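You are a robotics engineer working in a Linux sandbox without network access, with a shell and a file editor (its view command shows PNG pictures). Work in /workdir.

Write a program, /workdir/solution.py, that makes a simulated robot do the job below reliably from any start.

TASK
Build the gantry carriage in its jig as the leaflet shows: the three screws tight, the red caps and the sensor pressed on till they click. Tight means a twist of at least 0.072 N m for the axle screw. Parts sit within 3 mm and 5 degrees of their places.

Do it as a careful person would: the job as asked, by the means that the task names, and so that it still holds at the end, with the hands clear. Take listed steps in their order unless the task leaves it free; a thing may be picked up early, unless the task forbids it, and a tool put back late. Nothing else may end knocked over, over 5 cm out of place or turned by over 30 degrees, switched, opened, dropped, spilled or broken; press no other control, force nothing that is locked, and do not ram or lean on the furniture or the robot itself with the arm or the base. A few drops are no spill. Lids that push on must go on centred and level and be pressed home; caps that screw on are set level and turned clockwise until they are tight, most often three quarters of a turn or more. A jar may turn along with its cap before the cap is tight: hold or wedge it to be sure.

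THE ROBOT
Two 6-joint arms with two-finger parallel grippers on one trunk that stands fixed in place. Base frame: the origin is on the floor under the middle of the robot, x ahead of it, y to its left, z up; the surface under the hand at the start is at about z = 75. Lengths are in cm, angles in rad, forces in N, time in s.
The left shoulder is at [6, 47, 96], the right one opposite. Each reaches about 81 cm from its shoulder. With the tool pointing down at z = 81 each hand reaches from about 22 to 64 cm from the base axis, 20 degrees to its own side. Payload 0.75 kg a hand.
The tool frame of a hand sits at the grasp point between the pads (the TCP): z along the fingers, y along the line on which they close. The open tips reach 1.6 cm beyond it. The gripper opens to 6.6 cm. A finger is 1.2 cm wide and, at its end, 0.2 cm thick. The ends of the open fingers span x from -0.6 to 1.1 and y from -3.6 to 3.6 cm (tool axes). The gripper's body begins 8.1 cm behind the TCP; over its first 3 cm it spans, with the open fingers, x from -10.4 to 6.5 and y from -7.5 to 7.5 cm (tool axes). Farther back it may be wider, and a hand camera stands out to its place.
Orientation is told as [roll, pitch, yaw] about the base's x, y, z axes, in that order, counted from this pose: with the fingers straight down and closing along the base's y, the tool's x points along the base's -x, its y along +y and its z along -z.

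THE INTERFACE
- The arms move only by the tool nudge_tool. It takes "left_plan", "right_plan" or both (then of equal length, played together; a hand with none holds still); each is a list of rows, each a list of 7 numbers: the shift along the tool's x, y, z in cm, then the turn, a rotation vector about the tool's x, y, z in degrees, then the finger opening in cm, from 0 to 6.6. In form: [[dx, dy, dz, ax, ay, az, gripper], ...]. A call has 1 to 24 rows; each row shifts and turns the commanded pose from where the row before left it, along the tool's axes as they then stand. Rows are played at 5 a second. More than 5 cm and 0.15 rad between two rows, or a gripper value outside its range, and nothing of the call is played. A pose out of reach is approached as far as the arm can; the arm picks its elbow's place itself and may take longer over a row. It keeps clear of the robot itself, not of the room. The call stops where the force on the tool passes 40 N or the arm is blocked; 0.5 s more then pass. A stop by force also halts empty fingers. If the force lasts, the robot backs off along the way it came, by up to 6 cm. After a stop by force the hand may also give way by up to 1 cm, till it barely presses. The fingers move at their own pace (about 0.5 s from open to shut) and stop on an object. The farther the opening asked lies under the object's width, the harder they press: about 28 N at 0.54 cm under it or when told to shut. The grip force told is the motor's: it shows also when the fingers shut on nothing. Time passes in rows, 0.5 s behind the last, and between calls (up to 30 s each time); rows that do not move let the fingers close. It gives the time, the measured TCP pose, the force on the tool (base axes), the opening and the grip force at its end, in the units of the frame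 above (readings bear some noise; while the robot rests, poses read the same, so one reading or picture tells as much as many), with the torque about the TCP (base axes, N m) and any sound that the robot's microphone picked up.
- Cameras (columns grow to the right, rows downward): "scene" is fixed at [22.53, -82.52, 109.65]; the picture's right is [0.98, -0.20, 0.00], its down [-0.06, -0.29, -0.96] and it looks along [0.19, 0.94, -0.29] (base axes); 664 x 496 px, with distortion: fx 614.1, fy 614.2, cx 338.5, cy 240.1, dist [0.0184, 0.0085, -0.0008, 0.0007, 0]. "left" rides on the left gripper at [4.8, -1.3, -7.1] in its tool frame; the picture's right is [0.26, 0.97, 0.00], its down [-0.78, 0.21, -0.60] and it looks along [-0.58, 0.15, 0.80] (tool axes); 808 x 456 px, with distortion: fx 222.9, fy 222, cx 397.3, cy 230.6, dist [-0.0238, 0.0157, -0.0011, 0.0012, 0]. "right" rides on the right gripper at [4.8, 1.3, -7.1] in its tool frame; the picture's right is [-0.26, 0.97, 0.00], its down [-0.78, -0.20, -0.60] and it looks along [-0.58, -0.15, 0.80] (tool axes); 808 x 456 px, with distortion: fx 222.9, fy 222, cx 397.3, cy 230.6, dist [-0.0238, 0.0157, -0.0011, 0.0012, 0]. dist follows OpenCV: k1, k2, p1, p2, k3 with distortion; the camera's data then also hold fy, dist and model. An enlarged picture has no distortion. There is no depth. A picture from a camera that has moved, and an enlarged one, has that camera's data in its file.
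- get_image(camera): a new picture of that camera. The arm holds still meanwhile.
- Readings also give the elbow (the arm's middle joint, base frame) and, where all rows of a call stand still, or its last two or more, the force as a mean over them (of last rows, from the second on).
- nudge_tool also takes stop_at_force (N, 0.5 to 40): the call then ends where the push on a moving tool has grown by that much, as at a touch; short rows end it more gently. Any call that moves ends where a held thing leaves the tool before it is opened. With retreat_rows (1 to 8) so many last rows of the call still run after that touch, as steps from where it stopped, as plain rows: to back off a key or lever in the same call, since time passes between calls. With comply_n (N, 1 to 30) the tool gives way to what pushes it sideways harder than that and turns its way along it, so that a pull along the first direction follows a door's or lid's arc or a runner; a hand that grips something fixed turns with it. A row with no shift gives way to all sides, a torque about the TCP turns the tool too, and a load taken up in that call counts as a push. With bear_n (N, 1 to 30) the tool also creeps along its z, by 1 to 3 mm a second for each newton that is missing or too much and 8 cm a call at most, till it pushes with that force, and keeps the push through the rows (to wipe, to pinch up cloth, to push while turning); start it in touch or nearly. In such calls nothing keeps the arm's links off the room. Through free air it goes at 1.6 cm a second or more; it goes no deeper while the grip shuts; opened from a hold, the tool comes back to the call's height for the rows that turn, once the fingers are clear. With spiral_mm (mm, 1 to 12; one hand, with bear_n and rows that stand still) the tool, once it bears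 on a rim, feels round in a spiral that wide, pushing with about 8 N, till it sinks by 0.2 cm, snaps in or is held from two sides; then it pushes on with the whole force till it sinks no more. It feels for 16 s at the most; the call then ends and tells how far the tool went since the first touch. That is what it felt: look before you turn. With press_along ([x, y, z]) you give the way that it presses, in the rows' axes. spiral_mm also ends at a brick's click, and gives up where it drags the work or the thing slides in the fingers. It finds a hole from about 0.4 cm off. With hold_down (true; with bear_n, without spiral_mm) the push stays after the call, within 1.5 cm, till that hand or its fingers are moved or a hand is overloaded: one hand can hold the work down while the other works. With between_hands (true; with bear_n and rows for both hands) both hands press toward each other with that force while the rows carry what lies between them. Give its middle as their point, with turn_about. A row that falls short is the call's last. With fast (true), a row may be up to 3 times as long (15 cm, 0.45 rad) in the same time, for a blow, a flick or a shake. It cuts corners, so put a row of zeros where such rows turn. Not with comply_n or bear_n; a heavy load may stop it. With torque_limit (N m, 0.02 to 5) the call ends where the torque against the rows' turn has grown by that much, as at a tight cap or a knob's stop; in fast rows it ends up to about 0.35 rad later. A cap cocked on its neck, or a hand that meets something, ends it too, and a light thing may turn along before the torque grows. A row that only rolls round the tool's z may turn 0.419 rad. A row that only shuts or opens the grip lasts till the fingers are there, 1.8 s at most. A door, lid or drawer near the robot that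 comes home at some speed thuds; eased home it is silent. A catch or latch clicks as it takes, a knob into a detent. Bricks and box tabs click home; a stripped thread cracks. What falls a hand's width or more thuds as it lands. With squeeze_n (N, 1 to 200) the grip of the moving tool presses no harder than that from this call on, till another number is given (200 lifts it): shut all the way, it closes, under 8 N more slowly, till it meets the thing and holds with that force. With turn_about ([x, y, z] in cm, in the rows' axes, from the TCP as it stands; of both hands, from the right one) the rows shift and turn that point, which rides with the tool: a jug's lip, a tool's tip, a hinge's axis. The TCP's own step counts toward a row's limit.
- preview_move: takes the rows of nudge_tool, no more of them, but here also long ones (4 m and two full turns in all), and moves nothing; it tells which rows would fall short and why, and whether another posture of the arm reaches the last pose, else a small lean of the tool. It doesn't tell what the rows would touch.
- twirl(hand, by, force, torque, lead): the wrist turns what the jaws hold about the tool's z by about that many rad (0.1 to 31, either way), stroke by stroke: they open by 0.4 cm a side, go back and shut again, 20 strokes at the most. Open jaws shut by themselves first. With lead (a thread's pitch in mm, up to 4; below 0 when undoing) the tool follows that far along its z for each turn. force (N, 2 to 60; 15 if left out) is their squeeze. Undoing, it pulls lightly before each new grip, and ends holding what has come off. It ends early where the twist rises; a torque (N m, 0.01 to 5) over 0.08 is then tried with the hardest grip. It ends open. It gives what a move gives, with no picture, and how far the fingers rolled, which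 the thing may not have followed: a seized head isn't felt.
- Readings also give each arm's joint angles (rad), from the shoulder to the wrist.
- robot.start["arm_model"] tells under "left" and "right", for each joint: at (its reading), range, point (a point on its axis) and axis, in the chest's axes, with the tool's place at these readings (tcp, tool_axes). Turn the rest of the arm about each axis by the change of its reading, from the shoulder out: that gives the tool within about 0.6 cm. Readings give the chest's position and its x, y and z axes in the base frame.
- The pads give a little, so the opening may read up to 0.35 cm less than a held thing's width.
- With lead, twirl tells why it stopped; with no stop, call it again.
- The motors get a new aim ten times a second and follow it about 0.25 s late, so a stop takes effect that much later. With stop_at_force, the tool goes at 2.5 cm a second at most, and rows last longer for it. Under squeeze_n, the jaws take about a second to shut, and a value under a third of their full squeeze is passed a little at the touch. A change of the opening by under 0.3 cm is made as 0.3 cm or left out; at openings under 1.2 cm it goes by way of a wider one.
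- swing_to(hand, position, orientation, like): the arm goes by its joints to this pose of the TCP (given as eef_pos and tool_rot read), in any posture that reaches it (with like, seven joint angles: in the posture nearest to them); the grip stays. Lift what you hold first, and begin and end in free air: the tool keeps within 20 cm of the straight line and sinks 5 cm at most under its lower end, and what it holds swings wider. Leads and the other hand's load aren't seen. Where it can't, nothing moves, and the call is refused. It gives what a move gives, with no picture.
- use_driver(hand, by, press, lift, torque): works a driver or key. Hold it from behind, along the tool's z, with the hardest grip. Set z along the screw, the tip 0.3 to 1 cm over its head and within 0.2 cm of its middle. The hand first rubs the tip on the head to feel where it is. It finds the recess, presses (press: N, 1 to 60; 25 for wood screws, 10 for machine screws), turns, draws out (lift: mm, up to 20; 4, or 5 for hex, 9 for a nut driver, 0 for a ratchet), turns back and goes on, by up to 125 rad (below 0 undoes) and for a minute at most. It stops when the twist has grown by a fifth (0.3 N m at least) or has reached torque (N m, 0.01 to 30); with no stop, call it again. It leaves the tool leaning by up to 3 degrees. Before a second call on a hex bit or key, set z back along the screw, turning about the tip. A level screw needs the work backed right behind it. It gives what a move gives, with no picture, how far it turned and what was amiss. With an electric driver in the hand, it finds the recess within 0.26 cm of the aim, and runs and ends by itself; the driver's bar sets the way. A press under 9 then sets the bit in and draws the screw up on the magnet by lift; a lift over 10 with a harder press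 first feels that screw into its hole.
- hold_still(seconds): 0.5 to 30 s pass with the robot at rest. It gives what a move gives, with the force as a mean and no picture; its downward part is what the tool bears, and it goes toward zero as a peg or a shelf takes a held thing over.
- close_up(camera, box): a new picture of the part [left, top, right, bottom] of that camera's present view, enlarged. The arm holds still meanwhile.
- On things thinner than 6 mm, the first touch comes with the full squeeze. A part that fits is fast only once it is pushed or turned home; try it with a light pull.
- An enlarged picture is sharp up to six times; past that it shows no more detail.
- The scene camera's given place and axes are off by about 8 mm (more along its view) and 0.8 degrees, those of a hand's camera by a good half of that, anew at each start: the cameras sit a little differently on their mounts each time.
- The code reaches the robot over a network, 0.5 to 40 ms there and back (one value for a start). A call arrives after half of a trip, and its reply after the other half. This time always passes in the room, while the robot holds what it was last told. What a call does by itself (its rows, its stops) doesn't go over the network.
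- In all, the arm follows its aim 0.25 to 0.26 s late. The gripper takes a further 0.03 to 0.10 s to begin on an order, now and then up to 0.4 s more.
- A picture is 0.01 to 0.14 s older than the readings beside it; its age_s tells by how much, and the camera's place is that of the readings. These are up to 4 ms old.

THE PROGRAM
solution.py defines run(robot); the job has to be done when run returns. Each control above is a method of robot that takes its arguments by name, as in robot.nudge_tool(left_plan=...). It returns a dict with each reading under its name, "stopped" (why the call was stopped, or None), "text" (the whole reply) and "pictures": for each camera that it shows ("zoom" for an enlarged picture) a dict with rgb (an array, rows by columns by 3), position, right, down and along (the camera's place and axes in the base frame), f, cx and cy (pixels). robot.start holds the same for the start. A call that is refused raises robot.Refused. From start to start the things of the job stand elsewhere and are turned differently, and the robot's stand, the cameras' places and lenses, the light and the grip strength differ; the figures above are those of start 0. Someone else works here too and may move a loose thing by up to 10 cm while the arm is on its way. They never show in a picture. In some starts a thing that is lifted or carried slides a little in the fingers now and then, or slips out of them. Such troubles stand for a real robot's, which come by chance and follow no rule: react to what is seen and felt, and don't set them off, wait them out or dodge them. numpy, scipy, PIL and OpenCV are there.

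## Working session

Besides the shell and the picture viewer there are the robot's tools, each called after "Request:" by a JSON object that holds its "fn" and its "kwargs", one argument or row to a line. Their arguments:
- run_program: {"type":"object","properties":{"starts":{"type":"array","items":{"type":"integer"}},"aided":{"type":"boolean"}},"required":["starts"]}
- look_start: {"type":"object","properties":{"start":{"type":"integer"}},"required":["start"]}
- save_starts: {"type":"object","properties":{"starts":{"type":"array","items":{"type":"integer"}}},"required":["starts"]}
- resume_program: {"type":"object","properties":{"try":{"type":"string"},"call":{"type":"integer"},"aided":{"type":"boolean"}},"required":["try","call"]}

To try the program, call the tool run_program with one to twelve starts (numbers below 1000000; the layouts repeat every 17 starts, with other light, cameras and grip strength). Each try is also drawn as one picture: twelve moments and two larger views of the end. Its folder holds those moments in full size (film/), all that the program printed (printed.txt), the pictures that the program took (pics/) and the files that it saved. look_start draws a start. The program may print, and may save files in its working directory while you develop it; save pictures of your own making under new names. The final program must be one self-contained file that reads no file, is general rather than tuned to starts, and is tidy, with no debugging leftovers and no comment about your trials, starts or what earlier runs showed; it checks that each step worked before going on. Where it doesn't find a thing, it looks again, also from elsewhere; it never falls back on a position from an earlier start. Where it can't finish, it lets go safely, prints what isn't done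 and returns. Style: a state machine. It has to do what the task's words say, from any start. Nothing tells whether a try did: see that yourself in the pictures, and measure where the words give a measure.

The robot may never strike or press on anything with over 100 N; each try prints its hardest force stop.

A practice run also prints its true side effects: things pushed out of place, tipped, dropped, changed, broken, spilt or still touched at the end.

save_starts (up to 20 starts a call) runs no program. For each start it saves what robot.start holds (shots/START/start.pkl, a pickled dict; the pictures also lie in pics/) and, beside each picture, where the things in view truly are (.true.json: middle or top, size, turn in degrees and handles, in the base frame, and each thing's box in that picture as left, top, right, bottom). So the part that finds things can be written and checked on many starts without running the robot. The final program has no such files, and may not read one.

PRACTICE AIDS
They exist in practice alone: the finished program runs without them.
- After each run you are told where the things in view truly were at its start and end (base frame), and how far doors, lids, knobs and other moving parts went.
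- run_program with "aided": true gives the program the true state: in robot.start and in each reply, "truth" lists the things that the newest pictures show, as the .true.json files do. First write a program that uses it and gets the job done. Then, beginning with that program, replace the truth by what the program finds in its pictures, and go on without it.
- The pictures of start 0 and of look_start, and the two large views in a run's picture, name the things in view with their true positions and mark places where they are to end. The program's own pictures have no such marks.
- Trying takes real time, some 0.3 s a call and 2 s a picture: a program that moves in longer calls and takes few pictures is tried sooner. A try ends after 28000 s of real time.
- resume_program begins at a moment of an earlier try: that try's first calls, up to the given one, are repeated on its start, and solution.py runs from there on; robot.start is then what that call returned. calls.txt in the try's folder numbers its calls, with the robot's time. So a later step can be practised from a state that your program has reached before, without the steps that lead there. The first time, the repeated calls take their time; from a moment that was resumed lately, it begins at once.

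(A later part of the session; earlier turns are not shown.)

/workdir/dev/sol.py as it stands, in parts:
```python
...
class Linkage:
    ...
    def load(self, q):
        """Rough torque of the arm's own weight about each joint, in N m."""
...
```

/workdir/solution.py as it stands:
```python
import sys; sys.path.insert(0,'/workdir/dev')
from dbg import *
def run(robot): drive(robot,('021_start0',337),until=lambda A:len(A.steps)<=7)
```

```bash
cd /workdir; cat dev/src/50* dev/src/60* dev/src/65* dev/src/70*
```

```text
# ------------------------------------------------------------------------------------ calibration

def spot_jig(picture, level):
    """The jig's match in a picture that shows the whole of its purple plate, or None."""
    red, green, blue = np.moveaxis(picture.rgb + 4, 2, 0)
    purple = cv2.morphologyEx(((blue > 1.35 * green) & (red > 1.1 * green)).astype(np.uint8), cv2.MORPH_CLOSE, np.ones((5, 5)))
    for outline in sorted(cv2.findContours(purple, cv2.RETR_EXTERNAL, cv2.CHAIN_APPROX_NONE)[0], key=len)[::-1][:6]:
        centre, size, angle = cv2.minAreaRect(picture.on_level(outline[:, 0], level + BASE_TOP)[:, :2].astype(np.float32))
        if abs(np.sort(size) - (11, 13)).max() < 2:
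            guesses = shift([*centre, level]) @ turn(2, deg(angle + np.arange(4) * 90))
            match = picture.best_match(JIG, guesses, spread(4, 1.5), screens=picture.screens(), reach=10)
            if match.score > 0.7:
                return match
    return None


class Calibration:
    """Finds the joint offsets, the sag and the camera mounts that make all sightings of the jig agree."""
    READING_NOISE = spread(0.1, 0.05)

    def __init__(self, hands):
        self.hands, self.sightings = hands, []
        self.jig = self.first_jig = None

    def add(self, picture, match, of_jig=True):
        """Notes a match of the jig, or else of the hand's own fingers."""
        covariance = match.covariance + np.diag((self.READING_NOISE * (1 if of_jig else 0.3)) ** 2)
        self.sightings.append((picture.hand, picture.joints, picture.hand.arm.load(picture.joints), of_jig,
                               invert(match.pose) @ picture.camera, invert(np.linalg.cholesky(covariance))))
        if of_jig and self.jig is None:
            self.jig = self.first_jig = shift([*origin(match.pose)[:2], BENCH_TOP]) @ turn(2, heading(match.pose[:3, 0]))

    def count(self, hand, of_jig):
        return sum(sighting[0] is hand and sighting[3] == of_jig for sighting in self.sightings)

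    def solve(self):
        groups = [[np.array(column) for column in zip(*(s[1:] for s in self.sightings if s[0] is hand))]
                  for hand in self.hands]
        scale = np.r_[Hand.CALIBRATION_SPREAD, Hand.CALIBRATION_SPREAD, spread((0.05, 0.05, 10), (10, 10, 0.15))]

        def misfits(unknowns):
            *calibrations, move = np.split(unknowns * scale, [18, 36])
            result = [unknowns]
            for hand, calibration, group in zip(self.hands, calibrations, groups):
                if group:
                    joints, loads, of_jig, cameras, weights = group
                    tools = hand.arm.pose(joints + calibration[:6] + calibration[6:12] * loads)
                    things = np.where(of_jig[:, None, None], self.first_jig @ from_twist(move), tools)
                    errors = to_twist(cameras @ invert(tools @ hand.mount(calibration)) @ things)
                    result.append((weights @ errors[..., None]).ravel())
            return np.concatenate(result)

        start = np.r_[self.hands[0].calibration, self.hands[1].calibration, np.zeros(6)] / scale
        fit = least_squares(misfits, start, loss='soft_l1', f_scale=2.5)
        self.hands[0].calibration, self.hands[1].calibration, move = np.split(fit.x * scale, [18, 36])
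        self.jig = self.first_jig @ shift(move[3:]) @ turn(2, move[2])
        return fit.fun[len(scale):]


# ------------------------------------------------------------------------------------------ bench

class Carving:
    """Finds what else stands on the bench. A cell is free if the mat shows through it, or two unlike backgrounds do."""
    CORNER, COUNT = np.array([18.0, -62.0]), (66, 124, 23)
    MAT, PALE, WOOD, OTHER = 1, 2, 4, 8

    def __init__(self, level):
        self.cells = np.moveaxis(np.indices(self.COUNT), 0, -1) + np.r_[self.CORNER + 0.5, level + 0.3]
        self.shown = np.zeros(self.COUNT, np.uint8)
        self.views = np.zeros(self.COUNT, int)
        self.explained = np.zeros(self.COUNT[:2], bool)

    def add(self, picture):
        red, blue = np.moveaxis(picture.tint, 2, 0)
        bright = picture.rgb[..., 1] > 95
        state = np.where(picture.silhouette(picture.screens(), 20), 0, self.OTHER).astype(np.uint8)
        for code, mask, size in ((self.PALE, bright & (np.hypot(red, blue) < 0.15) & (state > 0), 5),
                                 (self.WOOD, bright & (abs(red - 0.25) < 0.17) & (abs(blue + 0.45) < 0.2), 5),
                                 (self.MAT, picture.strangeness < 1, 3)):
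            state[cv2.erode(mask.astype(np.uint8), np.ones((size, size))) > 0] = code
        undecided = self.shown & self.MAT == 0
        pixels = picture.pixels(self.cells[undecided])
        ahead = apply(invert(picture.camera), self.cells[undecided])[:, 2] > 3
        columns, rows = np.clip(pixels.round(), 0, picture.size - 1).astype(int).T
        seen = state[rows, columns] * (picture.contains(pixels) & ahead)
        self.shown[undecided] |= seen
        self.views[undecided] += seen > 0

    def explain(self, shape, pose):
        """Leaves out the place of a thing whose shape is known."""
        planes = ConvexHull(apply(pose, shape.points)[:, :2]).equations
        self.explained |= (self.cells[:, :, 0, :2] @ planes[:, :2].T + planes[:, 2]).max(2) < 1.3

    def heights(self):
        bare = self.shown[:, :, 0] & self.MAT > 0
        outline = cv2.convexHull(np.argwhere(bare)[:, ::-1].astype(np.int32))
        on_mat = cv2.erode(cv2.fillConvexPoly(np.zeros(bare.shape, np.uint8), outline, 1), np.ones((3, 3)))
        standing = np.maximum.accumulate(on_mat > 0, 0) & ~bare & ~self.explained & (self.views[:, :, 0] >= 2)
        unlike = self.shown & (self.PALE | self.WOOD) == self.PALE | self.WOOD
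        solid = (self.shown & self.MAT == 0) & ~unlike & (self.views >= 2)
        heights = np.full(bare.shape, 2.0)
        for layer in range(2, self.COUNT[2]):
            heights[solid[:, :, layer] & (layer - heights < np.where(heights > 5, 7, 2))] = layer + 1
        standing = ndimage.binary_opening(standing, np.ones((2, 2)))
        rows = np.indices(bare.shape)[0]
        behind_front = rows - np.maximum.accumulate(rows * ~standing, 0)
        wooden = ndimage.binary_dilation(standing & (self.shown[:, :, 0] & self.WOOD > 0), iterations=2)
        return standing * np.where(wooden, heights, np.minimum(heights, 1.5 + 1.5 * behind_front))  # the leaflet leans back


class Bench:
    """What is known of the bench: the jig, the parts and the room that other things take up."""

    def __init__(self, jig):
        self.jig, self.level = jig, origin(jig)[2]
        self.parts = []
        self.carving = Carving(self.level)
        self.carving.explain(JIG, jig)

    def loose(self, kind=None):
        return [part for part in self.parts if not part.fitted and kind in (None, part.kind)]

    def things(self, without=None):
        return [(JIG, self.jig)] + [(part.kind.shape, part.pose) for part in self.parts if part is not without]

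    def screens(self, picture, without=None):
        """The things that may hide the edges of another."""
        return picture.screens() + [(shape, pose, 0.03) for shape, pose in self.things(without) if shape is not without]

    def scan(self, hand, held=None):
        """Takes a picture, forgets the parts that are gone and identifies the new ones."""
        picture = hand.look()
        eye = origin(picture.camera)
        self.carving.add(picture)
        for part in self.loose():
            around = picture.pixels(part.middle + oblong(1.2, 1.2, 0))
            if part is not held and picture.contains(around).all() and self.in_plain_view(eye, part.middle):
                (left, top), (right, bottom) = around.min(0).astype(int), around.max(0).astype(int) + 1
                if picture.strangeness[top:bottom, left:right].max() < 1:
                    self.parts.remove(part)
        for outline, colour in picture.blobs(self.level + 0.5, picture.silhouette(self.things(), 2)):
            centre, size, angle = cv2.minAreaRect(outline[:, :2].astype(np.float32))
            place = np.r_[centre, self.level]
            known = (norm((origin(self.jig) - place)[:2]) < 8 or
                     any(norm((part.middle - place)[:2]) < part.kind.radius + 0.2 for part in self.parts))
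            kinds = [kind for kind in KINDS if kind.colour == colour and min(size) > kind.radius - 1
                     and 0.5 * kind.radius < max(size) < 2.6 * kind.radius + 2]
            if kinds and not known and self.in_plain_view(eye, place):
                self.identify(hand, kinds, place, deg(angle))
        return picture

    @staticmethod
    def in_plain_view(eye, point):
        return norm(eye - point) < 46 and angle_between(eye - point, UP) < deg(52)

    def identify(self, hand, kinds, place, yaw):
        """Tries these kinds of part on an enlarged picture of a place."""
        picture = hand.zoom(place + lathe([(kinds[-1].radius + 1, z) for z in (0, 2)]))
        for kind in kinds:
            turns = 12 if kind is SCREW else {ROUND: 1, 6: 3}.get(kind.folds, 8)
            yaws = yaw + np.arange(turns) * 2 * np.pi / turns / (6 if kind.folds == 6 else 1)
            match = self.locate(picture, kind, [kind.lying(place, y, tip) for y in yaws for tip in kind.tips], 1.0)
            found = Part(kind, match.pose)
            if match.score > 0.62:
                self.parts = [part for part in self.parts if part.fitted or norm(part.middle - found.middle) > 0.9]
                self.parts.append(found)
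                self.carving.explain(kind.shape, match.pose)
                return

    def locate(self, picture, kind, guesses, doubt):
        """The best match of a part that lies on the bench, within so many cm of one of the guesses."""
        if kind is SCREW:
            return picture.match_screw(guesses, [screen for screen in self.screens(picture) if screen[0] is not kind.shape])
        pivot = shift(apply(guesses[0], kind.middle))
        pixels = picture.focal[0] / norm(origin(pivot) - origin(picture.camera))
        sigma = spread((0.1, 0.1, 0.1 if kind.folds == ROUND else 15), (doubt, doubt, 0.15))
        return picture.best_match(kind.shape, guesses, sigma, screens=picture.screens(), pivot=pivot,
                                  reach=int(np.clip(0.1 * kind.radius * pixels, 4, 20)), slide=int(doubt * pixels))


# ------------------------------------------------------------------------------------------- room

def cloud(points, beside, below):
    """Points with the room that each needs sideways and underneath."""
    return np.c_[points, np.full((len(points), 2), (beside, below))]


def lattice(*spans):
    return np.array(list(itertools.product(*(np.linspace(a, b, 2 + int((b - a) / 2.6)) for a, b in spans))))


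def gripper_cloud(hand, opening):
    """The surface of a hand's fingers, body and camera in its tool frame."""
    layers = []
    for depth in (0, 0.3, 0.7, 1.2, 1.8, 2.5, 3.3, 4.2, 5.2, 6.3, 7.5, 8.7):
        corners = finger_section(depth, opening)
        corners[1::2, 1] += np.interp(depth, (1.5, 3.5), (0, 0.5))
        finger = np.vstack([corners, (corners[:2] + corners[2:]) / 2])
        layers.append(cloud(np.vstack([finger, finger * [1, -1, 1]]), min(0.12 + 0.1 * depth, 0.7),
                            min(0.15 * depth - 0.05, 0.7)))
    camera = apply(hand.nominal_mount, lattice((-2.8, 2.8), (-2.1, 2.1), (-2.4, 0)))
    body = np.vstack([lattice((-3.5, 3), (-7.5, 7.5), (-10.6, -8.1)), lattice((-10.4, 6.5), (-2.5, 2.5), (-10.6, -8.1))])
    return np.vstack(layers + [cloud(camera, 0.6, 0.8), cloud(body, 0.7, 0.9), cloud(np.outer((-15, -20), UP), 5, 5)])


class Relief:
    """The room between the things: for every height, the distance to the nearest thing that stands higher."""
    CORNER, CELL = np.array([-4.0, -62.0]), 0.25
    FAR_SIDE = 34  # beyond this the other arm is parked

    def __init__(self, bench, without=None):
        self.level = bench.level
        x, y = np.meshgrid(np.arange(self.CORNER[0], Carving.CORNER[0]), np.arange(-61.5, 62), indexing='ij')
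        robot = np.where((abs(abs(y) - 47) < 12) & (x < 14), 22.0, 10.5)
        heights = np.kron(np.vstack([robot, bench.carving.heights()]), np.ones((4, 4)))
        solids = [apply(pose, solid) for shape, pose in bench.things(without) for solid in shape.solids]
        known = np.zeros_like(heights)
        for solid in sorted(solids, key=lambda solid: solid[:, 2].max()):
            corners = 16 * ((solid[:, :2] - self.CORNER) / self.CELL - 0.5)
            cv2.fillConvexPoly(known, cv2.convexHull(corners[:, ::-1].round().astype(np.int32)),
                               round(solid[:, 2].max() - self.level, 1), cv2.LINE_8, 4)
        heights = np.maximum(heights, known)
        self.heights = np.unique(heights)
        self.distances = np.array([np.zeros(heights.shape, np.float32)] + [
            cv2.distanceTransform((heights <= height).astype(np.uint8), cv2.DIST_L2, 5) for height in self.heights])

    def distance(self, points):
        i, j = (np.clip((points[..., k] - self.CORNER[k]) / self.CELL, 0, self.distances.shape[k + 1] - 1).astype(int)
                for k in (0, 1))
        return self.CELL * self.distances[np.searchsorted(self.heights, points[..., 2] - self.level), i, j]

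    def room(self, hand, postures, surface, slack=0.0):
        """How much farther the hand and its forearm could go sideways in each posture; below 0 they may touch."""
        _, _, elbow, wrist, _, _, tool = hand.arm.frames(postures)
        forearm = np.stack([(1 - k) * origin(wrist) + k * origin(elbow) for k in (0.2, 0.4, 0.6)], -2)
        points = np.concatenate([apply(tool, surface[:, :3]), forearm], -2)
        beside, below = np.vstack([surface[:, 3:], np.full((3, 2), 5.0)]).T[:, None] + np.reshape(slack, (-1, 1))
        points[..., 2] -= below
        return (np.minimum(self.distance(points), self.FAR_SIDE + hand.side * points[..., 1]) - beside).min(-1)

    def route(self, hand, target, surface):
        """A short and low way to a posture that keeps clear of everything, and the stride to take it with."""
        ends = np.array([hand.posture, target])
        least = min(0, *self.room(hand, ends, surface)) - 0.13

        def corners(postures):
            return apply(hand.arm.pose(postures), np.array([TIP, [-10, 0, -8]]))

        def free(starts, stops, count):
            path = np.linspace(starts, stops, count + 2)[1:-1].reshape(-1, 6)
            from_ends = norm(corners(path)[:, None] - corners(ends), axis=3).max(2).min(1)
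            room = self.room(hand, path, surface, np.clip(0.3 * from_ends - 0.5, 0, slack))
            return (room.reshape(count, -1) >= least).all(0)

        sideways = np.vstack([np.zeros(3), circle(7, 0, corners=8), circle(16, 0, corners=8)])
        offsets = (sideways + np.outer((0, 2.5, 5, 9, 14, 20, 26), UP)[:, None]).reshape(-1, 3)
        for slack, stride in ((1.6, 3.5), (0.5, 1.2)):
            exits = [np.clip(hand.arm.solve(shift(offsets) @ hand.arm.pose(end)), hand.arm.LOWEST, hand.arm.HIGHEST)
                     for end in ends]
            exits = [near[np.isfinite(near).all(1)] for near in exits]
            first, second = (near[free(end, near, 16)] for end, near in zip(ends, exits))
            ways = np.stack(np.broadcast_arrays(ends[0], first[:, None], second, ends[1]), 2).reshape(-1, 4, 6)
            ways = ways[norm(np.diff(corners(ways)[:, :, 0], axis=1), axis=2).sum(1).argsort()]
            for batch in np.split(ways, range(20, len(ways), 200)):
                for count in (1, 4, 12):
                    batch = batch[free(batch[:, 1], batch[:, 2], count)]
                for way in batch:
                    if free(way[1], way[2], 80):
                        return way[1:], stride
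        raise Trouble(f'the {hand.name} hand has no free way')


# --------------------------------------------------------------------------------------- planning

GAP = 0.9  # how much wider than a part the fingers open
HOVER = 3.0
RELAY_COST = 6.0


@dataclass
class Move:
    """One carrying of a part: by which hand and grasp, from which pose to which."""
    hand: Hand
    part: Part
    grasp: Grasp
    source: np.ndarray
    target: np.ndarray
    final: bool
    cost: float


def grasp_costs(hand, relief, kind, pose, rise, precise=False):
    """What speaks against holding a part at this pose, for each of its symmetries and grasps."""
    tools = pose @ kind.symmetries[:, None] @ np.array([grasp.pose for grasp in kind.grasps])
    costs = np.full(tools.shape[:2], np.inf)
    widths = np.array([grasp.width for grasp in kind.grasps])
    for width in np.unique(widths):
        chosen = (widths == width) & (abs(tools[..., 2, 1]) < 0.52) & (tools[..., 2, 2] < -0.57)
        tool = tools[chosen]
        postures = hand.arm.solve(tool)
        cost = np.maximum(hand.arm.strain(postures), hand.arm.strain(hand.arm.solve(lifted(tool, rise))))
        cost += 0.4 * (angle_between(tool[:, :3, 2], -UP) / deg(30)) ** 2 + 30 * tool[:, 2, 1] ** 2
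        sight = apply(tool, TIP) - origin(tool @ hand.nominal_mount)
        cost += (0.8 if precise else 0.2) * (angle_between(sight, -UP) / deg(30)) ** 2
        reached = np.isfinite(cost)
        if reached.any():
            room = relief.room(hand, postures[reached], gripper_cloud(hand, width + GAP))
            cost[reached] += np.where(room < 0, np.inf, 3 * np.clip(1 - room / 1.1, 0, 1) ** 2)
        costs[chosen] = np.where(reached, cost, np.inf)
    return costs + [grasp.cost for grasp in kind.grasps]


def free_places(relief, kind, count=10):
    """Places on the bench, well apart, where there is room to set a part down."""
    places = lattice((26, 56), (-36, 36), (relief.level + 0.2,) * 2)[::2]
    merit = np.minimum(relief.distance(places) - kind.radius, 5) - 0.02 * abs(places[:, 1])
    merit[relief.distance(places) < kind.radius + 1.5] = -np.inf
    for _ in range(count):
        if np.isfinite(merit.max()):
            place = places[merit.argmax()]
            merit[norm(places - place, axis=1) < 7] = -np.inf
            yield place - 0.2 * UP


def plan_move(hands, relief, part, seat, lead_in, relays):
    """The first move of the cheapest way to bring a part to its seat, if allowed by way of other places."""
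    kind = part.kind

    def costs_at(pose, rise=HOVER, precise=False):
        return np.array([grasp_costs(hand, relief, kind, pose, rise, precise) for hand in hands])

    poses, costs, rest = [seat], [costs_at(seat, lead_in + 1.5, True)], np.zeros(1)
    if relays:
        for place, tip in itertools.product(free_places(relief, kind), kind.rests):
            for yaw in np.arange(0, 360, 30) if tip else np.arange(0, 360 / kind.folds, 20):
                poses.append(kind.lying(place, deg(yaw), tip))
                costs.append(costs_at(poses[-1]))
        rest = np.r_[0, np.full(len(poses) - 1, np.inf)]
    least = np.array(costs).min(2)
    for _ in range(2 * relays):
        onward = (least + rest[:, None, None]).min(0)
        rest[1:] = RELAY_COST + (least[1:] + onward).min((1, 2))
    picking = costs_at(lifted(part.pose, relief.level - apply(part.pose, kind.shape.points)[:, 2].min()))
    totals = picking.min(1) + least + rest[:, None, None]
    node, h, g = np.unravel_index(totals.argmin(), totals.shape)
    return Move(hands[h], part, kind.grasps[g], part.pose @ kind.symmetries[picking[h, :, g].argmin()],
                poses[node] @ kind.symmetries[costs[node][h, :, g].argmin()], node == 0, totals.min())
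```

```bash
cd /workdir; cat dev/src/80* dev/src/85* dev/src/90*
```

```text
# ----------------------------------------------------------------------------------------- survey

SURVEY_HEIGHT = BENCH_TOP + 26
WORK_MIDDLE = np.array([42.0, 0.0, BENCH_TOP])
# A view is given by the swing of the lean away from the arm's line, that lean and the hand's spin, in degrees.
JIG_VIEWS = ((0, 20, 0), (30, 25, -70), (-30, 25, 70), (0, 35, 150))
BENCH_VIEWS = (((34, 38), (0, 0, 0)), ((58, 38), (0, 20, 0)), ((40, 26), (0, 10, 60)), ((30, 10), (0, 15, 0)),
               ((46, 6), (0, 20, 0)), ((58, 8), (0, 30, 0)), ((56, 22), (0, 30, -60)))


def overlooking(hand, point, height, view):
    """A posture at this height of the tool, with the point in the camera's free view."""
    swing, lean, spin = deg(view)
    attitude = pointing(heading(point - hand.arm.shoulder) + hand.side * swing, lean) @ turn(2, hand.side * spin)
    sight, eye = apply(attitude, [-0.12, 0, 1]), origin(attitude @ hand.mount())
    return hand.arm.solve(moved_to(attitude, point - eye - sight * (point[2] - height - eye[2]) / sight[2]))


def parked(hand):
    return hand.arm.solve(shift([29, 45 * hand.side, SURVEY_HEIGHT + 2]) @ pointing(0))


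def glide(hand, posture):
    """Goes to a posture above everything on the bench and comes to rest; tells whether it is in reach."""
    if not np.isfinite(hand.arm.strain(posture)):
        return False
    hand.follow([posture])
    hand.rest()
    return True


def sight_fingers(hand, calibration):
    hand.set_fingers(4.0)
    picture = hand.zoom(apply(hand.pose, fingers(4.0, 2.5).points))
    match = picture.best_match(fingers(hand.opening), picture.tool @ shift(np.outer((-0.8, -0.4, 0, 0.4, 0.8), UP)),
                               spread(0.7, 0.4), slide=70, reach=20)
    if match.score > 0.85:
        calibration.add(picture, match, of_jig=False)


def calibrate(hands):
    """Calibrates both hands and returns the jig's pose."""
    calibration = Calibration(hands)
    for hand in hands:
        hand.anchor(max(SURVEY_HEIGHT + 1 - origin(hand.pose)[2], 0))
        glide(hand, parked(hand))
    for hand in hands:
        for place, view in BENCH_VIEWS:
            sight_fingers(hand, calibration)
            if calibration.count(hand, of_jig=False):
                break
            glide(hand, overlooking(hand, np.r_[place[0], place[1] * hand.side, BENCH_TOP], SURVEY_HEIGHT, view))
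        hand.grip = 0.0
        for attempt, view in enumerate(2 * JIG_VIEWS):
            middle = WORK_MIDDLE + [0, 4 * attempt * hand.side, 0] if calibration.jig is None else origin(calibration.jig)
            if glide(hand, overlooking(hand, middle, SURVEY_HEIGHT, view)):
                picture = hand.look() if calibration.jig is None else hand.zoom(middle + lathe([(13, 0), (13, 4)]))
                if match := spot_jig(picture, BENCH_TOP):
                    calibration.add(picture, match)
            if calibration.count(hand, of_jig=True) >= len(JIG_VIEWS):
                break
        glide(hand, parked(hand))
        if calibration.count(hand, of_jig=True) < 2 or not calibration.count(hand, of_jig=False):
            raise Trouble(f'the {hand.name} hand could not be calibrated on the jig')
    calibration.solve()
    return calibration


def survey(hands, bench, offset=(0, 0)):
    for hand in hands:
        hand.grip = 0.0
        for place, view in BENCH_VIEWS:
            point = np.r_[np.add(place, offset) * (1, hand.side), bench.level]
            if glide(hand, overlooking(hand, point, SURVEY_HEIGHT, view)):
                bench.scan(hand)
        glide(hand, parked(hand))


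# ---------------------------------------------------------------------------------------- leaflet

@dataclass
class Step:
    """One part of the carriage: its place on the jig or on the plate, and how far above it the part engages."""
    name: str
    kind: Kind
    place: np.ndarray
    lead_in: float
    on_plate: bool = False


def leaflet():
    post_names = ('rear left', 'rear right', 'front')
    spacers = (ROUND_SPACER, ROUND_SPACER, HEX_SPACER)
    for layer, kinds, z in (('lower ', spacers, BASE_TOP), ('', (WHEEL,) * 3, 2.3), ('upper ', spacers, 3.4)):
        for name, post, kind in zip(post_names, POSTS, kinds):
            yield Step(f'{layer}{kind.name} on the {name} post', kind, shift([*post, z]) @ turn(2, deg(30)), POST_TOP - z)
    yield Step(PLATE.name, PLATE, shift(4.4 * UP), POST_TOP - 4.4)
    for name, post in zip(post_names, POSTS):
        yield Step(f'{SCREW.name} in the {name} post', SCREW, shift([*post, PLATE_TOP - 0.6]), 0.6, True)
    for name, pin in zip(('left', 'right'), PINS):
        yield Step(f'{IDLER.name} on the {name} pin', IDLER, shift([*pin, PIN_FOOT]), PIN_TOP - PIN_FOOT, True)
    yield Step(SENSOR.name, SENSOR, shift([*STUD, PLATE_TOP]), STUD_TOP - PLATE_TOP, True)
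    for name, pin in zip(('left', 'right'), PINS):
        yield Step(f'{CAP.name} on the {name} pin', CAP, shift([*pin, 2.2]), PIN_TOP - 2.2, True)


# ---------------------------------------------------------------------------------- state machine

class State(Enum):
    PREPARE = auto()
    NEXT_STEP = auto()
    SEARCH = auto()
    PLAN = auto()
    APPROACH = auto()
    PICK = auto()
    SET_DOWN = auto()
    FIT = auto()
    INSPECT = auto()
    FINISH = auto()
    DONE = auto()


class Assembly:
    """Each state has a method of its name, which does its work, checks it and returns the next state."""

    def __init__(self, robot):
        self.hands = [Hand(robot, 'left'), Hand(robot, 'right')]
        self.steps = list(leaflet())
        self.state = State.PREPARE
        self.bench = self.step = self.move = self.in_hand = None
        self.searches = 0

    def advance(self):
        self.state = getattr(self, self.state.name.lower())()

    @property
    def hand(self):
        return self.move.hand

    @property
    def part(self):
        return self.move.part

    @property
    def support(self):
        """The shape and pose of what the present step's part goes onto."""
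        if self.step.on_plate:
            return PLATE_SHAPE, next(part.pose for part in self.bench.parts if part.kind is PLATE)
        return JIG, self.bench.jig

    def travel(self, hand, posture):
        """Takes a hand to a posture, with the other one out of its way."""
        for other in self.hands:
            if other is not hand and abs(other.posture - parked(other)).max() > 0.1:
                self.go(other, parked(other))
        self.go(hand, posture)

    def go(self, hand, posture):
        held = self.part if self.in_hand is not None and hand is self.hand else None
        surface = gripper_cloud(hand, max(hand.grip, hand.opening))
        if held:
            points = held.kind.shape.points
            surface = np.vstack([surface, cloud(apply(self.in_hand, points[::1 + len(points) // 60]), 0.3, 0.3)])
        relief = Relief(self.bench, held)
        if not np.isfinite(posture).all() or relief.room(hand, posture[None], surface) < -0.3:
            raise Trouble(f'the {hand.name} hand cannot get there')
        way, stride = relief.route(hand, posture, surface)
        print('      way', origin(hand.arm.pose(way)).round().tolist(), stride)  # DEV
        hand.follow(way, stride=stride)
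        hand.rest()

    def sight_support(self):
        """Where the support is as seen from here."""
        picture = self.hand.look()
        shape, pose = self.support
        if self.in_hand is not None:
            self.part.pose = self.hand.pose @ self.in_hand
        match = picture.match(shape, pose, spread(0.5, 0.6), self.bench.screens(picture, shape), reach=6, slide=12)
        print('    support %.2f' % match.score, 10 * origin(invert(pose) @ match.pose), np.degrees(to_twist(invert(pose) @ match.pose)[:3]))  # DEV
        if match.score < 0.6:
            raise Trouble('the carriage cannot be made out')
        return match.pose

    def sight_held(self):
        """Measures how the part sits between the fingers."""
        hand, kind = self.hand, self.part.kind
        picture = hand.zoom(apply(hand.pose @ self.in_hand, kind.middle + 1.5 * (kind.shape.points - kind.middle)))
        pivot = picture.tool @ shift(TIP)
        scale = picture.focal[0] / 10
        match = picture.match(kind.shape, picture.tool @ self.in_hand, spread(0.1 if kind.radius < 3 else 2, (0.2, 0.003, 0.1)),
                              picture.screens(0.08), pivot, reach=int(0.1 * scale) + 3, slide=int(0.3 * scale))
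        print('    held %.2f' % match.score, 10 * (origin(invert(picture.tool) @ match.pose) - origin(self.in_hand)), np.degrees(to_twist(invert(picture.tool) @ match.pose @ invert(self.in_hand))[:3]))  # DEV
        if match.score < 0.4:
            raise Trouble(f'the {kind.name} does not sit between the fingers')
        self.in_hand = invert(picture.tool) @ match.pose

    def let_go(self):
        self.part.pose = self.hand.pose @ self.in_hand
        self.hand.set_fingers(self.move.grasp.width + GAP)
        self.in_hand = None

    def prepare(self):
        self.bench = Bench(calibrate(self.hands).jig)
        survey(self.hands, self.bench)
        print('parts', [len(self.bench.loose(kind)) for kind in KINDS])  # DEV
        return State.NEXT_STEP

    def next_step(self):
        if not self.steps:
            return State.FINISH
        self.step, self.searches = self.steps[0], 0
        return State.PLAN

    def search(self):
        self.searches += 1
        if self.searches > 2:
            return State.FINISH
        for hand in self.hands:
            self.travel(hand, parked(hand))
        survey(self.hands, self.bench, 4 * np.array([np.cos(2.4 * self.searches), np.sin(2.4 * self.searches)]))
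        return State.PLAN

    def plan(self):
        seat = self.support[1] @ self.step.place
        for relays in (False, True):
            moves = [plan_move(self.hands, Relief(self.bench, part), part, seat, self.step.lead_in, relays)
                     for part in self.bench.loose(self.step.kind)]
            self.move = min(moves, key=lambda move: move.cost, default=None)
            if moves and self.move.cost < (np.inf if relays else RELAY_COST + 2):
                print('    move', self.hand.name, self.move.final, '%.1f' % self.move.cost, origin(self.move.source), origin(self.move.target), 'tilts', [round(np.degrees(angle_between((p @ self.move.grasp.pose)[:3, 2], -UP))) for p in (self.move.source, self.move.target)])  # DEV
                return State.APPROACH
        return State.SEARCH

    def approach(self):
        hand, part, move = self.hand, self.part, self.move
        hand.grip = move.grasp.width + GAP
        self.travel(hand, hand.arm.solve(lifted(move.source @ move.grasp.pose, HOVER)))
        self.bench.scan(hand)
        if part not in self.bench.parts:
            return State.PLAN
        picture = hand.zoom(part.middle + lathe([(part.kind.radius + 0.8, z) for z in (-0.8, 0.8)]))
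        match = self.bench.locate(picture, part.kind, [part.pose], 1.0)
        print('    located %.2f' % match.score, 10 * (origin(match.pose) - origin(part.pose)))  # DEV
        if match.score < 0.55:
            self.bench.parts.remove(part)
            self.bench.scan(hand)
            return State.PLAN
        move.source, part.pose = match.pose @ invert(part.pose) @ move.source, match.pose
        return State.PICK

    def pick(self):
        hand, move = self.hand, self.move
        tool = move.source @ move.grasp.pose
        hand.settle(lifted(tool, 1.4), across=0.2, height=0.3)
        hand.step_towards(lifted(tool, 0.5))
        if self.part.kind is SCREW:
            self.feel_bench()
            tool = move.source @ move.grasp.pose
        hand.settle(tool, across=0.1, height=0.1, tries=4, push=0)
        hand.set_fingers(0.0)
        print('    gripped', hand.opening, 10 * hand.miss(tool, TIP)[3:])  # DEV
        if not -0.45 < hand.opening - move.grasp.width < 0.15:
            raise Trouble(f'the {self.part.kind.name} was not gripped')
        self.in_hand = invert(hand.pose) @ move.source
        self.in_hand = shift([0, -apply(self.in_hand, apply(move.grasp.pose, TIP))[1], 0]) @ self.in_hand
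        hand.rise(HOVER)
        return State.FIT if move.final else State.SET_DOWN

    def feel_bench(self):
        """Touches the mat beside a very low part, and looks at the part again with the level that was felt."""
        hand, part, move = self.hand, self.part, self.move
        tool = move.source @ move.grasp.pose
        tips = fingers(hand.opening, 0.3).points
        for depth in (0.1, 0.4, 0.7, 1.0):
            hand.step_towards(lifted(tool, -depth), push=0)
            if hand.miss(lifted(tool, -depth), TIP)[5] < -0.28:
                break
        hand.rest()
        rise = apply(hand.pose, tips)[:, 2].min() - apply(part.pose, part.kind.shape.points)[:, 2].min()
        picture = hand.zoom(part.middle + lathe([(part.kind.radius + 0.5, z) for z in (-0.5, 0.5)]))
        match = self.bench.locate(picture, part.kind, [lifted(part.pose, rise)], 0.5)
        print('    felt', rise, 'located %.2f' % match.score, 10 * (origin(match.pose) - origin(part.pose)))  # DEV
        if match.score > 0.55:
            move.source, part.pose = match.pose @ invert(part.pose) @ move.source, match.pose

    def set_down(self):
        hand, target = self.hand, self.move.target
        self.travel(hand, hand.arm.solve(lifted(target @ invert(self.in_hand), HOVER)))
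        self.sight_held()
        tool = target @ invert(self.in_hand)
        for rise in (1.5, 0.6, 0.2, -0.1):
            hand.step_towards(lifted(tool, rise), push=0)
        self.let_go()
        hand.rise(HOVER)
        return State.PLAN

    def sight_past_plate(self, tool):
        """Where the jig is, as seen from either side of it, for the plate in the hand hides it from above."""
        sightings = []
        for side in (-11, 11):
            try:
                self.travel(self.hand, self.hand.arm.solve(tool @ shift([0, side, 0])))
                sightings.append(to_twist(invert(self.bench.jig) @ self.sight_support()))
            except Trouble:
                continue
        return self.bench.jig @ from_twist(np.mean(sightings or [np.zeros(6)], 0))

    def fit(self):
        hand, kind, lead_in = self.hand, self.part.kind, self.step.lead_in
        place = invert(self.support[1]) @ self.move.target
        hover = lifted(self.move.target @ invert(self.in_hand), lead_in + 1.5)
        support = self.sight_past_plate(hover) if kind is PLATE else None
        self.travel(hand, hand.arm.solve(hover))
        self.sight_held()
        for attempt in range(12):
            seat = (support if kind is PLATE else self.sight_support()) @ place
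            aside = 0.05 * np.sqrt(max(attempt - 2, 0)) * np.array([np.cos(2.4 * attempt), np.sin(2.4 * attempt), 0])
            tool, point = seat @ invert(self.in_hand), origin(self.in_hand)
            hand.settle(lifted(shift(aside) @ tool, lead_in + 0.25), point, across=0.12, height=0.12, tries=3)
            depth = min(lead_in, 0.45)
            if hand.wobble_towards(lifted(shift(aside) @ tool, lead_in - 0.45), point, 0.1) < 0.45 - depth / 2:
                break
            hand.step_towards(lifted(tool, lead_in + 0.8), point, push=0)
            hand.rest()
            self.sight_held()
        for radius in (0.05, 0.12, 0.2):
            if hand.wobble_towards(lifted(tool, -0.2), point, radius) < 0.4:
                break
        print('    attempts', attempt + 1, 'stays above', -10 * hand.miss(tool, point)[5])  # DEV
        if kind in (CAP, SENSOR):
            for push in (5, 10, 15, 20, 25, 30):
                hand.follow([hand.arm.solve(tool)], push)
                print('    push', push, 10 * hand.miss(tool, point)[3:], hand.force)  # DEV
            hand.follow([hand.posture], 0)
        self.let_go()
        hand.rise(lead_in + 1.5)
        return State.INSPECT

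    def inspect(self):
        hand, part = self.hand, self.part
        hand.rest()
        part.pose = self.support[1] @ self.step.place
        seat = (self.bench.jig if part.kind is PLATE else self.sight_support()) @ self.step.place
        picture = hand.zoom(apply(seat, part.kind.middle + 1.5 * (part.kind.shape.points - part.kind.middle)))
        match = picture.match(part.kind.shape, seat, spread((1, 1, 5), (0.1, 0.1, 0.5)), picture.screens(), reach=14)
        print('    inspected %.2f' % match.score, 10 * origin(invert(seat) @ match.pose), np.degrees(to_twist(invert(seat) @ match.pose)[:3]))  # DEV
        part.fitted = True
        if part.kind is PLATE:
            part.pose = self.bench.jig @ self.step.place
        self.steps.pop(0)
        return State.NEXT_STEP

    def finish(self):
        for hand in self.hands:
            self.travel(hand, parked(hand))
        return State.DONE


def run(robot):
    assembly = Assembly(robot)
    while assembly.state is not State.DONE:
        assembly.advance()
```

View /workdir/start0/pics/000_scene.png

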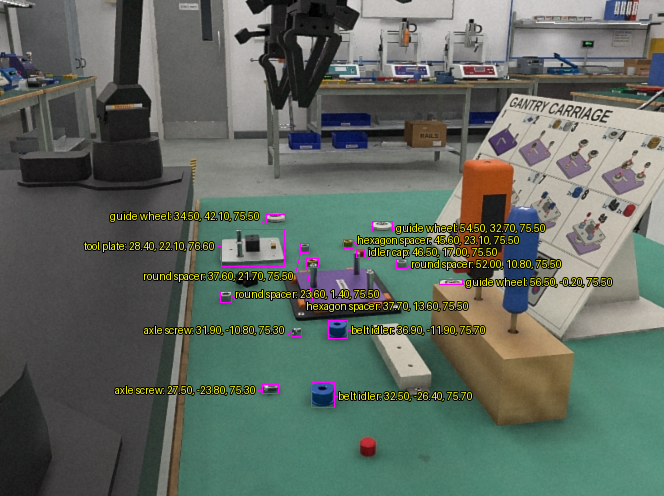

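```bash
cd /workdir; ls v | head -50; ls runs; cat dev/off.py; cat dev/t7.py; cat dev/ed.py; cat dev/build.py; dev/lg 022_start0 | tail -30; ls shots; ls shots/0; python3 -c "
import json
d=json.load(open('shots/0/pics/000_scene.true.json')) if __import__('os').path.exists('shots/0/pics/000_scene.true.json') else None
print(str(d)[:1500])"
```

```text
a.png
b.png
c.png
d.png
j.png
leaf.png
leaf2.png
sc0.png
sc1.png
sc2.png
td0.png
td1.png
002_start0
003_start0
004_start0
005_start0
006_start0
007_start0
008_start0
009_start0
010_start0
010_start20
011_start20
012_start20
013_start20
014_start0
014_start20
014_start23
014_start33
015_start18
015_start19
015_start21
015_start22
016_start0
017_start0
018_start0
019_start0
020_start0
021_start0
022_start0
# offline helpers: replay saved pictures
import sys,pickle,json,glob,time; sys.path.insert(0,'/workdir/dev')
from sol import *
np.set_printoptions(precision=2,suppress=True,linewidth=220)
KN={k.name:k for k in KINDS}
class Run:
    def __init__(s,run):
        s.D=pickle.load(open(f'/workdir/runs/{run}/data.pkl','rb')); s.start=s.D['start']; s.no=int(run.split('start')[1])
        s.H={n:Hand(s,n) for n in('left','right')}; s.L=s.D['pics']
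    def pic(s,i,last=False):
        p=s.L[i]; h=s.H[p['hand']]; h.joints=p['joints']; h.opening=p['opening']
        h.calibration=[q for q in s.L if q['hand']==p['hand']][-1]['cal'] if last else p['cal']
        d=dict(p['data']); d['rgb']=cv2.imdecode(d['rgb'],1); return Picture(h,d)
    def show(s,i,gamma=1,best=True):
        p=s.pic(i); im=(255*(p.data['rgb']/255.)**gamma).astype('u1'); F={}
        for n,pose,sc in s.L[i]['fits']:
            if n not in F or sc>F[n][1] or not best: F[n]=(pose,sc)
        for k,(n,(pose,sc)) in enumerate(F.items()):
            draw(p,JIG if n=='jig' else fingers(p.opening) if n=='fingers' else KN[n].shape,pose,im)
            cv2.putText(im,f'{n} {sc:.2f}',(5,50+25*k),0,.8,(255,255,0),2)
        cv2.putText(im,f'#{i} {p.hand.name} t={s.L[i]["time"]}',(5,22),0,.8,(255,255,0),2)
        return im
def truth(start):
    T={}
    for f in glob.glob(f'/workdir/shots/{start%17}/pics/*.true.json'):
        for t in json.load(open(f))['things']: T[tuple(t['centre'])]=t
    return list(T.values())
def mont(ims,f='/workdir/v/a.png',cols=3,w=None):
    ims=[np.clip(i,0,255).astype('u1') for i in ims]
    if w: ims=[cv2.resize(i,(w,int(w*ims[0].shape[0]/ims[0].shape[1])),interpolation=cv2.INTER_AREA) for i in ims]
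    ims+=[ims[0]*0]*(-len(ims)%cols)
    cv2.imwrite(f,np.vstack([np.hstack(ims[k:k+cols]) for k in range(0,len(ims),cols)])[:,:,::-1])
def draw(p,shape,pose,im=None,col=(255,255,0),screens=()):
    im=p.data['rgb'].copy() if im is None else im
    for u in p.edge_points(shape,pose,screens)[1]: cv2.circle(im,(int(round(u[0])),int(round(u[1]))),1 if p.focal[0]>500 else 0,col,-1)
    return im
if __name__=='__main__':
    # off.py RUN indices cols width gamma
    R=Run(sys.argv[1]); I=eval('np.r_[%s]'%sys.argv[2]); a=sys.argv[3:]+[3,600,1][len(sys.argv)-3:]
    mont([R.show(i%len(R.L),float(a[2])) for i in I],cols=int(a[0]),w=int(a[1]))
# offline planning check on surveyed benches
from off import *
for run in sys.argv[1:]:
    R=Run(run); D=R.D; hands=list(R.H.values())
    B=Bench(D['jig']); B.parts=[Part(KN[n],p) for n,p in D['parts']]
    for i,p in enumerate(R.L):
        if 'dist' in p['data'] and np.any(p['data']['dist']) and p['cal'].any(): B.carving.add(R.pic(i))
    for p in B.parts: B.carving.explain(p.kind.shape,p.pose)
    for h in hands: h.calibration=np.zeros(18); h.joints=parked(h)
    print(run,len(B.parts)); plate=None
    for s in leaflet():
        t0=time.time(); seat=(B.jig@shift(4.4*UP) if s.on_plate else B.jig)@s.place
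        if not B.loose(s.kind): print('  none',s.name); continue
        for relay in (0,1):
            m=min((plan_move(hands,Relief(B,p),p,seat,s.lead_in,relay) for p in B.loose(s.kind)),key=lambda m:m.cost)
            if m.cost<RELAY_COST+2: break
        h=m.hand; a,b=m.source@m.grasp.pose,m.target@m.grasp.pose
        f=lambda T:'tilt %2.0f view %2.0f q6 %4.1f'%(np.degrees(angle_between(T[:3,2],-UP)),np.degrees(angle_between(apply(T,TIP)-origin(T@h.mount()),-UP)),h.arm.solve(T)[5])
        r=''
        if np.isfinite(m.cost):
          try:
            rel=Relief(B,m.part); c=gripper_cloud(h,m.grasp.width+GAP)
            for T in (shift(HOVER*UP)@a,shift((s.lead_in+1.5)*UP)@b):
                q=h.arm.solve(T); w=rel.route(h,q,c); h.joints=q; r+=' z%.0f'%(origin(h.arm.pose(w))[:2,2].min()-75)
          except Trouble as e: r+=str(e)
        print('  %-14s %-5s %d %5.1f'%(s.kind.name,h.name,m.final,m.cost),origin(m.source)[:2].round(),f(a),'|',f(b),r,'%.1fs'%(time.time()-t0))
        m.part.pose=seat; m.part.fitted=True
# tiny patch helper: ed('20', old, new)
import glob
def ed(n,old,new,count=1):
    p=glob.glob(f'/workdir/dev/src/{n}*.py')[0]; s=open(p).read()
    assert old in s,('NOT FOUND',n,old[:70])
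    open(p,'w').write(s.replace(old,new,count) if count else s.replace(old,new))
def cut(n,start,end,new):
    p=glob.glob(f'/workdir/dev/src/{n}*.py')[0]; s=open(p).read()
    a=s.index(start); b=s.index(end,a+1) if end else len(s)
    open(p,'w').write(s[:a]+new+s[b:])
import glob,sys
s=''.join(open(f).read() for f in sorted(glob.glob('/workdir/dev/src/*.py'))).rstrip()+'\n'
open('/workdir/dev/sol.py','w').write(s)
if 'final' in sys.argv:
    open('/workdir/solution.py','w').write(''.join(l for l in s.splitlines(True) if not l.rstrip().endswith('# DEV')))
 located 0.97 [1.05 2.13 2.08] #1
 gripped 1.45 [-1.25 -1.89 0.05]
FIT call 354 t 385.6 
 held 0.40 [1.66 0.01 0.81] [ 0. 0. -0.] #2
TROUBLE the round spacer does not sit between the fingers
0
1
10
11
12
13
14
15
16
2
3
4
5
6
7
8
9
pics
start.pkl
{'time_s': 0.0, 'things': [{'name': 'round spacer', 'centre': [55.0, -5.9, 75.5], 'size': [1.6, 1.6, 1.0], 'yaw': -25.0, 'tilt': 0, 'foot_top_z': [75.0, 76.0]}, {'name': 'round spacer', 'centre': [23.6, 1.4, 75.5], 'size': [1.6, 1.6, 1.0], 'yaw': 62.0, 'tilt': 0, 'foot_top_z': [75.0, 76.0], 'box': [220, 291, 231, 302]}, {'name': 'hexagon spacer', 'centre': [45.6, 23.1, 75.5], 'size': [2.0, 1.7, 1.0], 'yaw': 127.0, 'tilt': 0, 'foot_top_z': [75.0, 76.0], 'box': [343, 239, 353, 248]}, {'name': 'round spacer', 'centre': [52.0, 10.8, 75.5], 'size': [1.6, 1.6, 1.0], 'yaw': 9.0, 'tilt': 0, 'foot_top_z': [75.0, 76.0], 'box': [396, 259, 407, 268]}, {'name': 'round spacer', 'centre': [37.6, 21.7, 75.5], 'size': [1.6, 1.6, 1.0], 'yaw': -128.0, 'tilt': 0, 'foot_top_z': [75.0, 76.0], 'box': [300, 243, 309, 252]}, {'name': 'hexagon spacer', 'centre': [37.7, 13.6, 75.5], 'size': [2.0, 1.7, 1.0], 'yaw': -111.0, 'tilt': 0, 'foot_top_z': [75.0, 76.0], 'box': [306, 258, 318, 267]}, {'name': 'guide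 wheel', 'centre': [56.5, -0.2, 75.5], 'size': [3.9, 3.9, 1.1], 'yaw': 72.0, 'tilt': 0, 'foot_top_z': [75.0, 76.1], 'box': [439, 279, 462, 284]}, {'name': 'guide wheel', 'centre': [54.5, 32.7, 75.5], 'size': [3.9, 3.9, 1.1], 'yaw': 161.0, 'tilt': 0, 'foot_top_z': [75.0, 76.1], 'box': [372, 221, 392, 231]}, {'name': 'guide wheel', 'centre': [34.5, 42.1, 75.5], 'size': [3.9, 3.9, 1.1], 'yaw': 52.0, 'tilt': 0, 'foot_top_z': [75.0, 76.1], 'box': [266, 214, 285, 223]}, {'name': 'tool plate', 'centre': [28.4
```

View /workdir/v/leaf2.png

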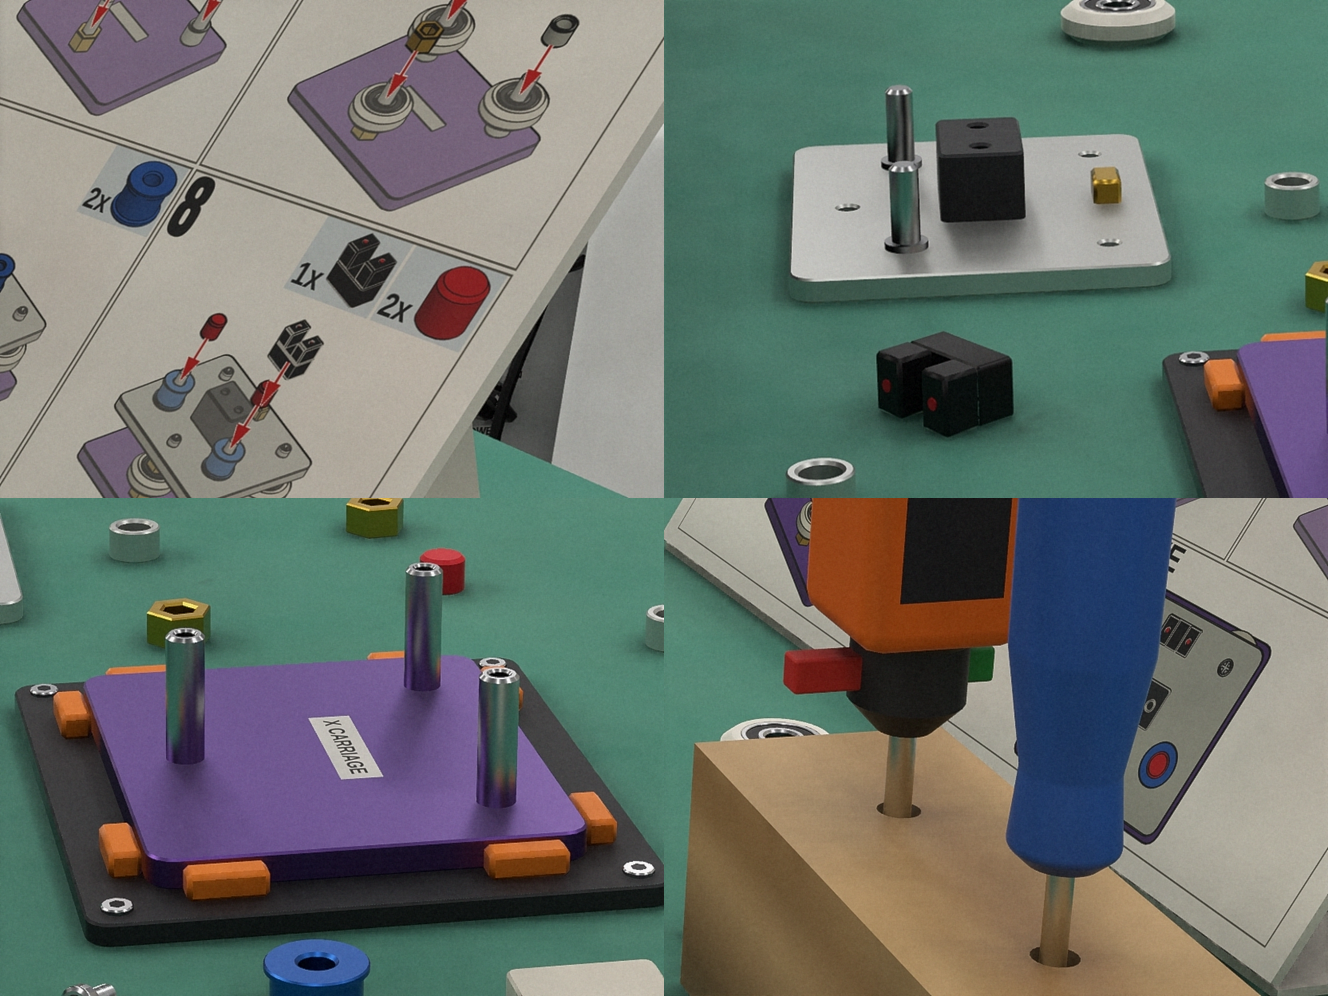

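```bash
cd /workdir; python3 dev/off.py 022_start0 "0,1,2" 3 600 0.8; cat runs/022_start0/printed.txt | tail -5; ls runs/022_start0
```

```text
left 11 FIT calls 357 cpu 1 | TROUBLE the round spacer does not sit between the fingers
calls.txt
data.pkl
film
film.png
log.txt
marks.pkl
pics
printed.txt
solution.py
```

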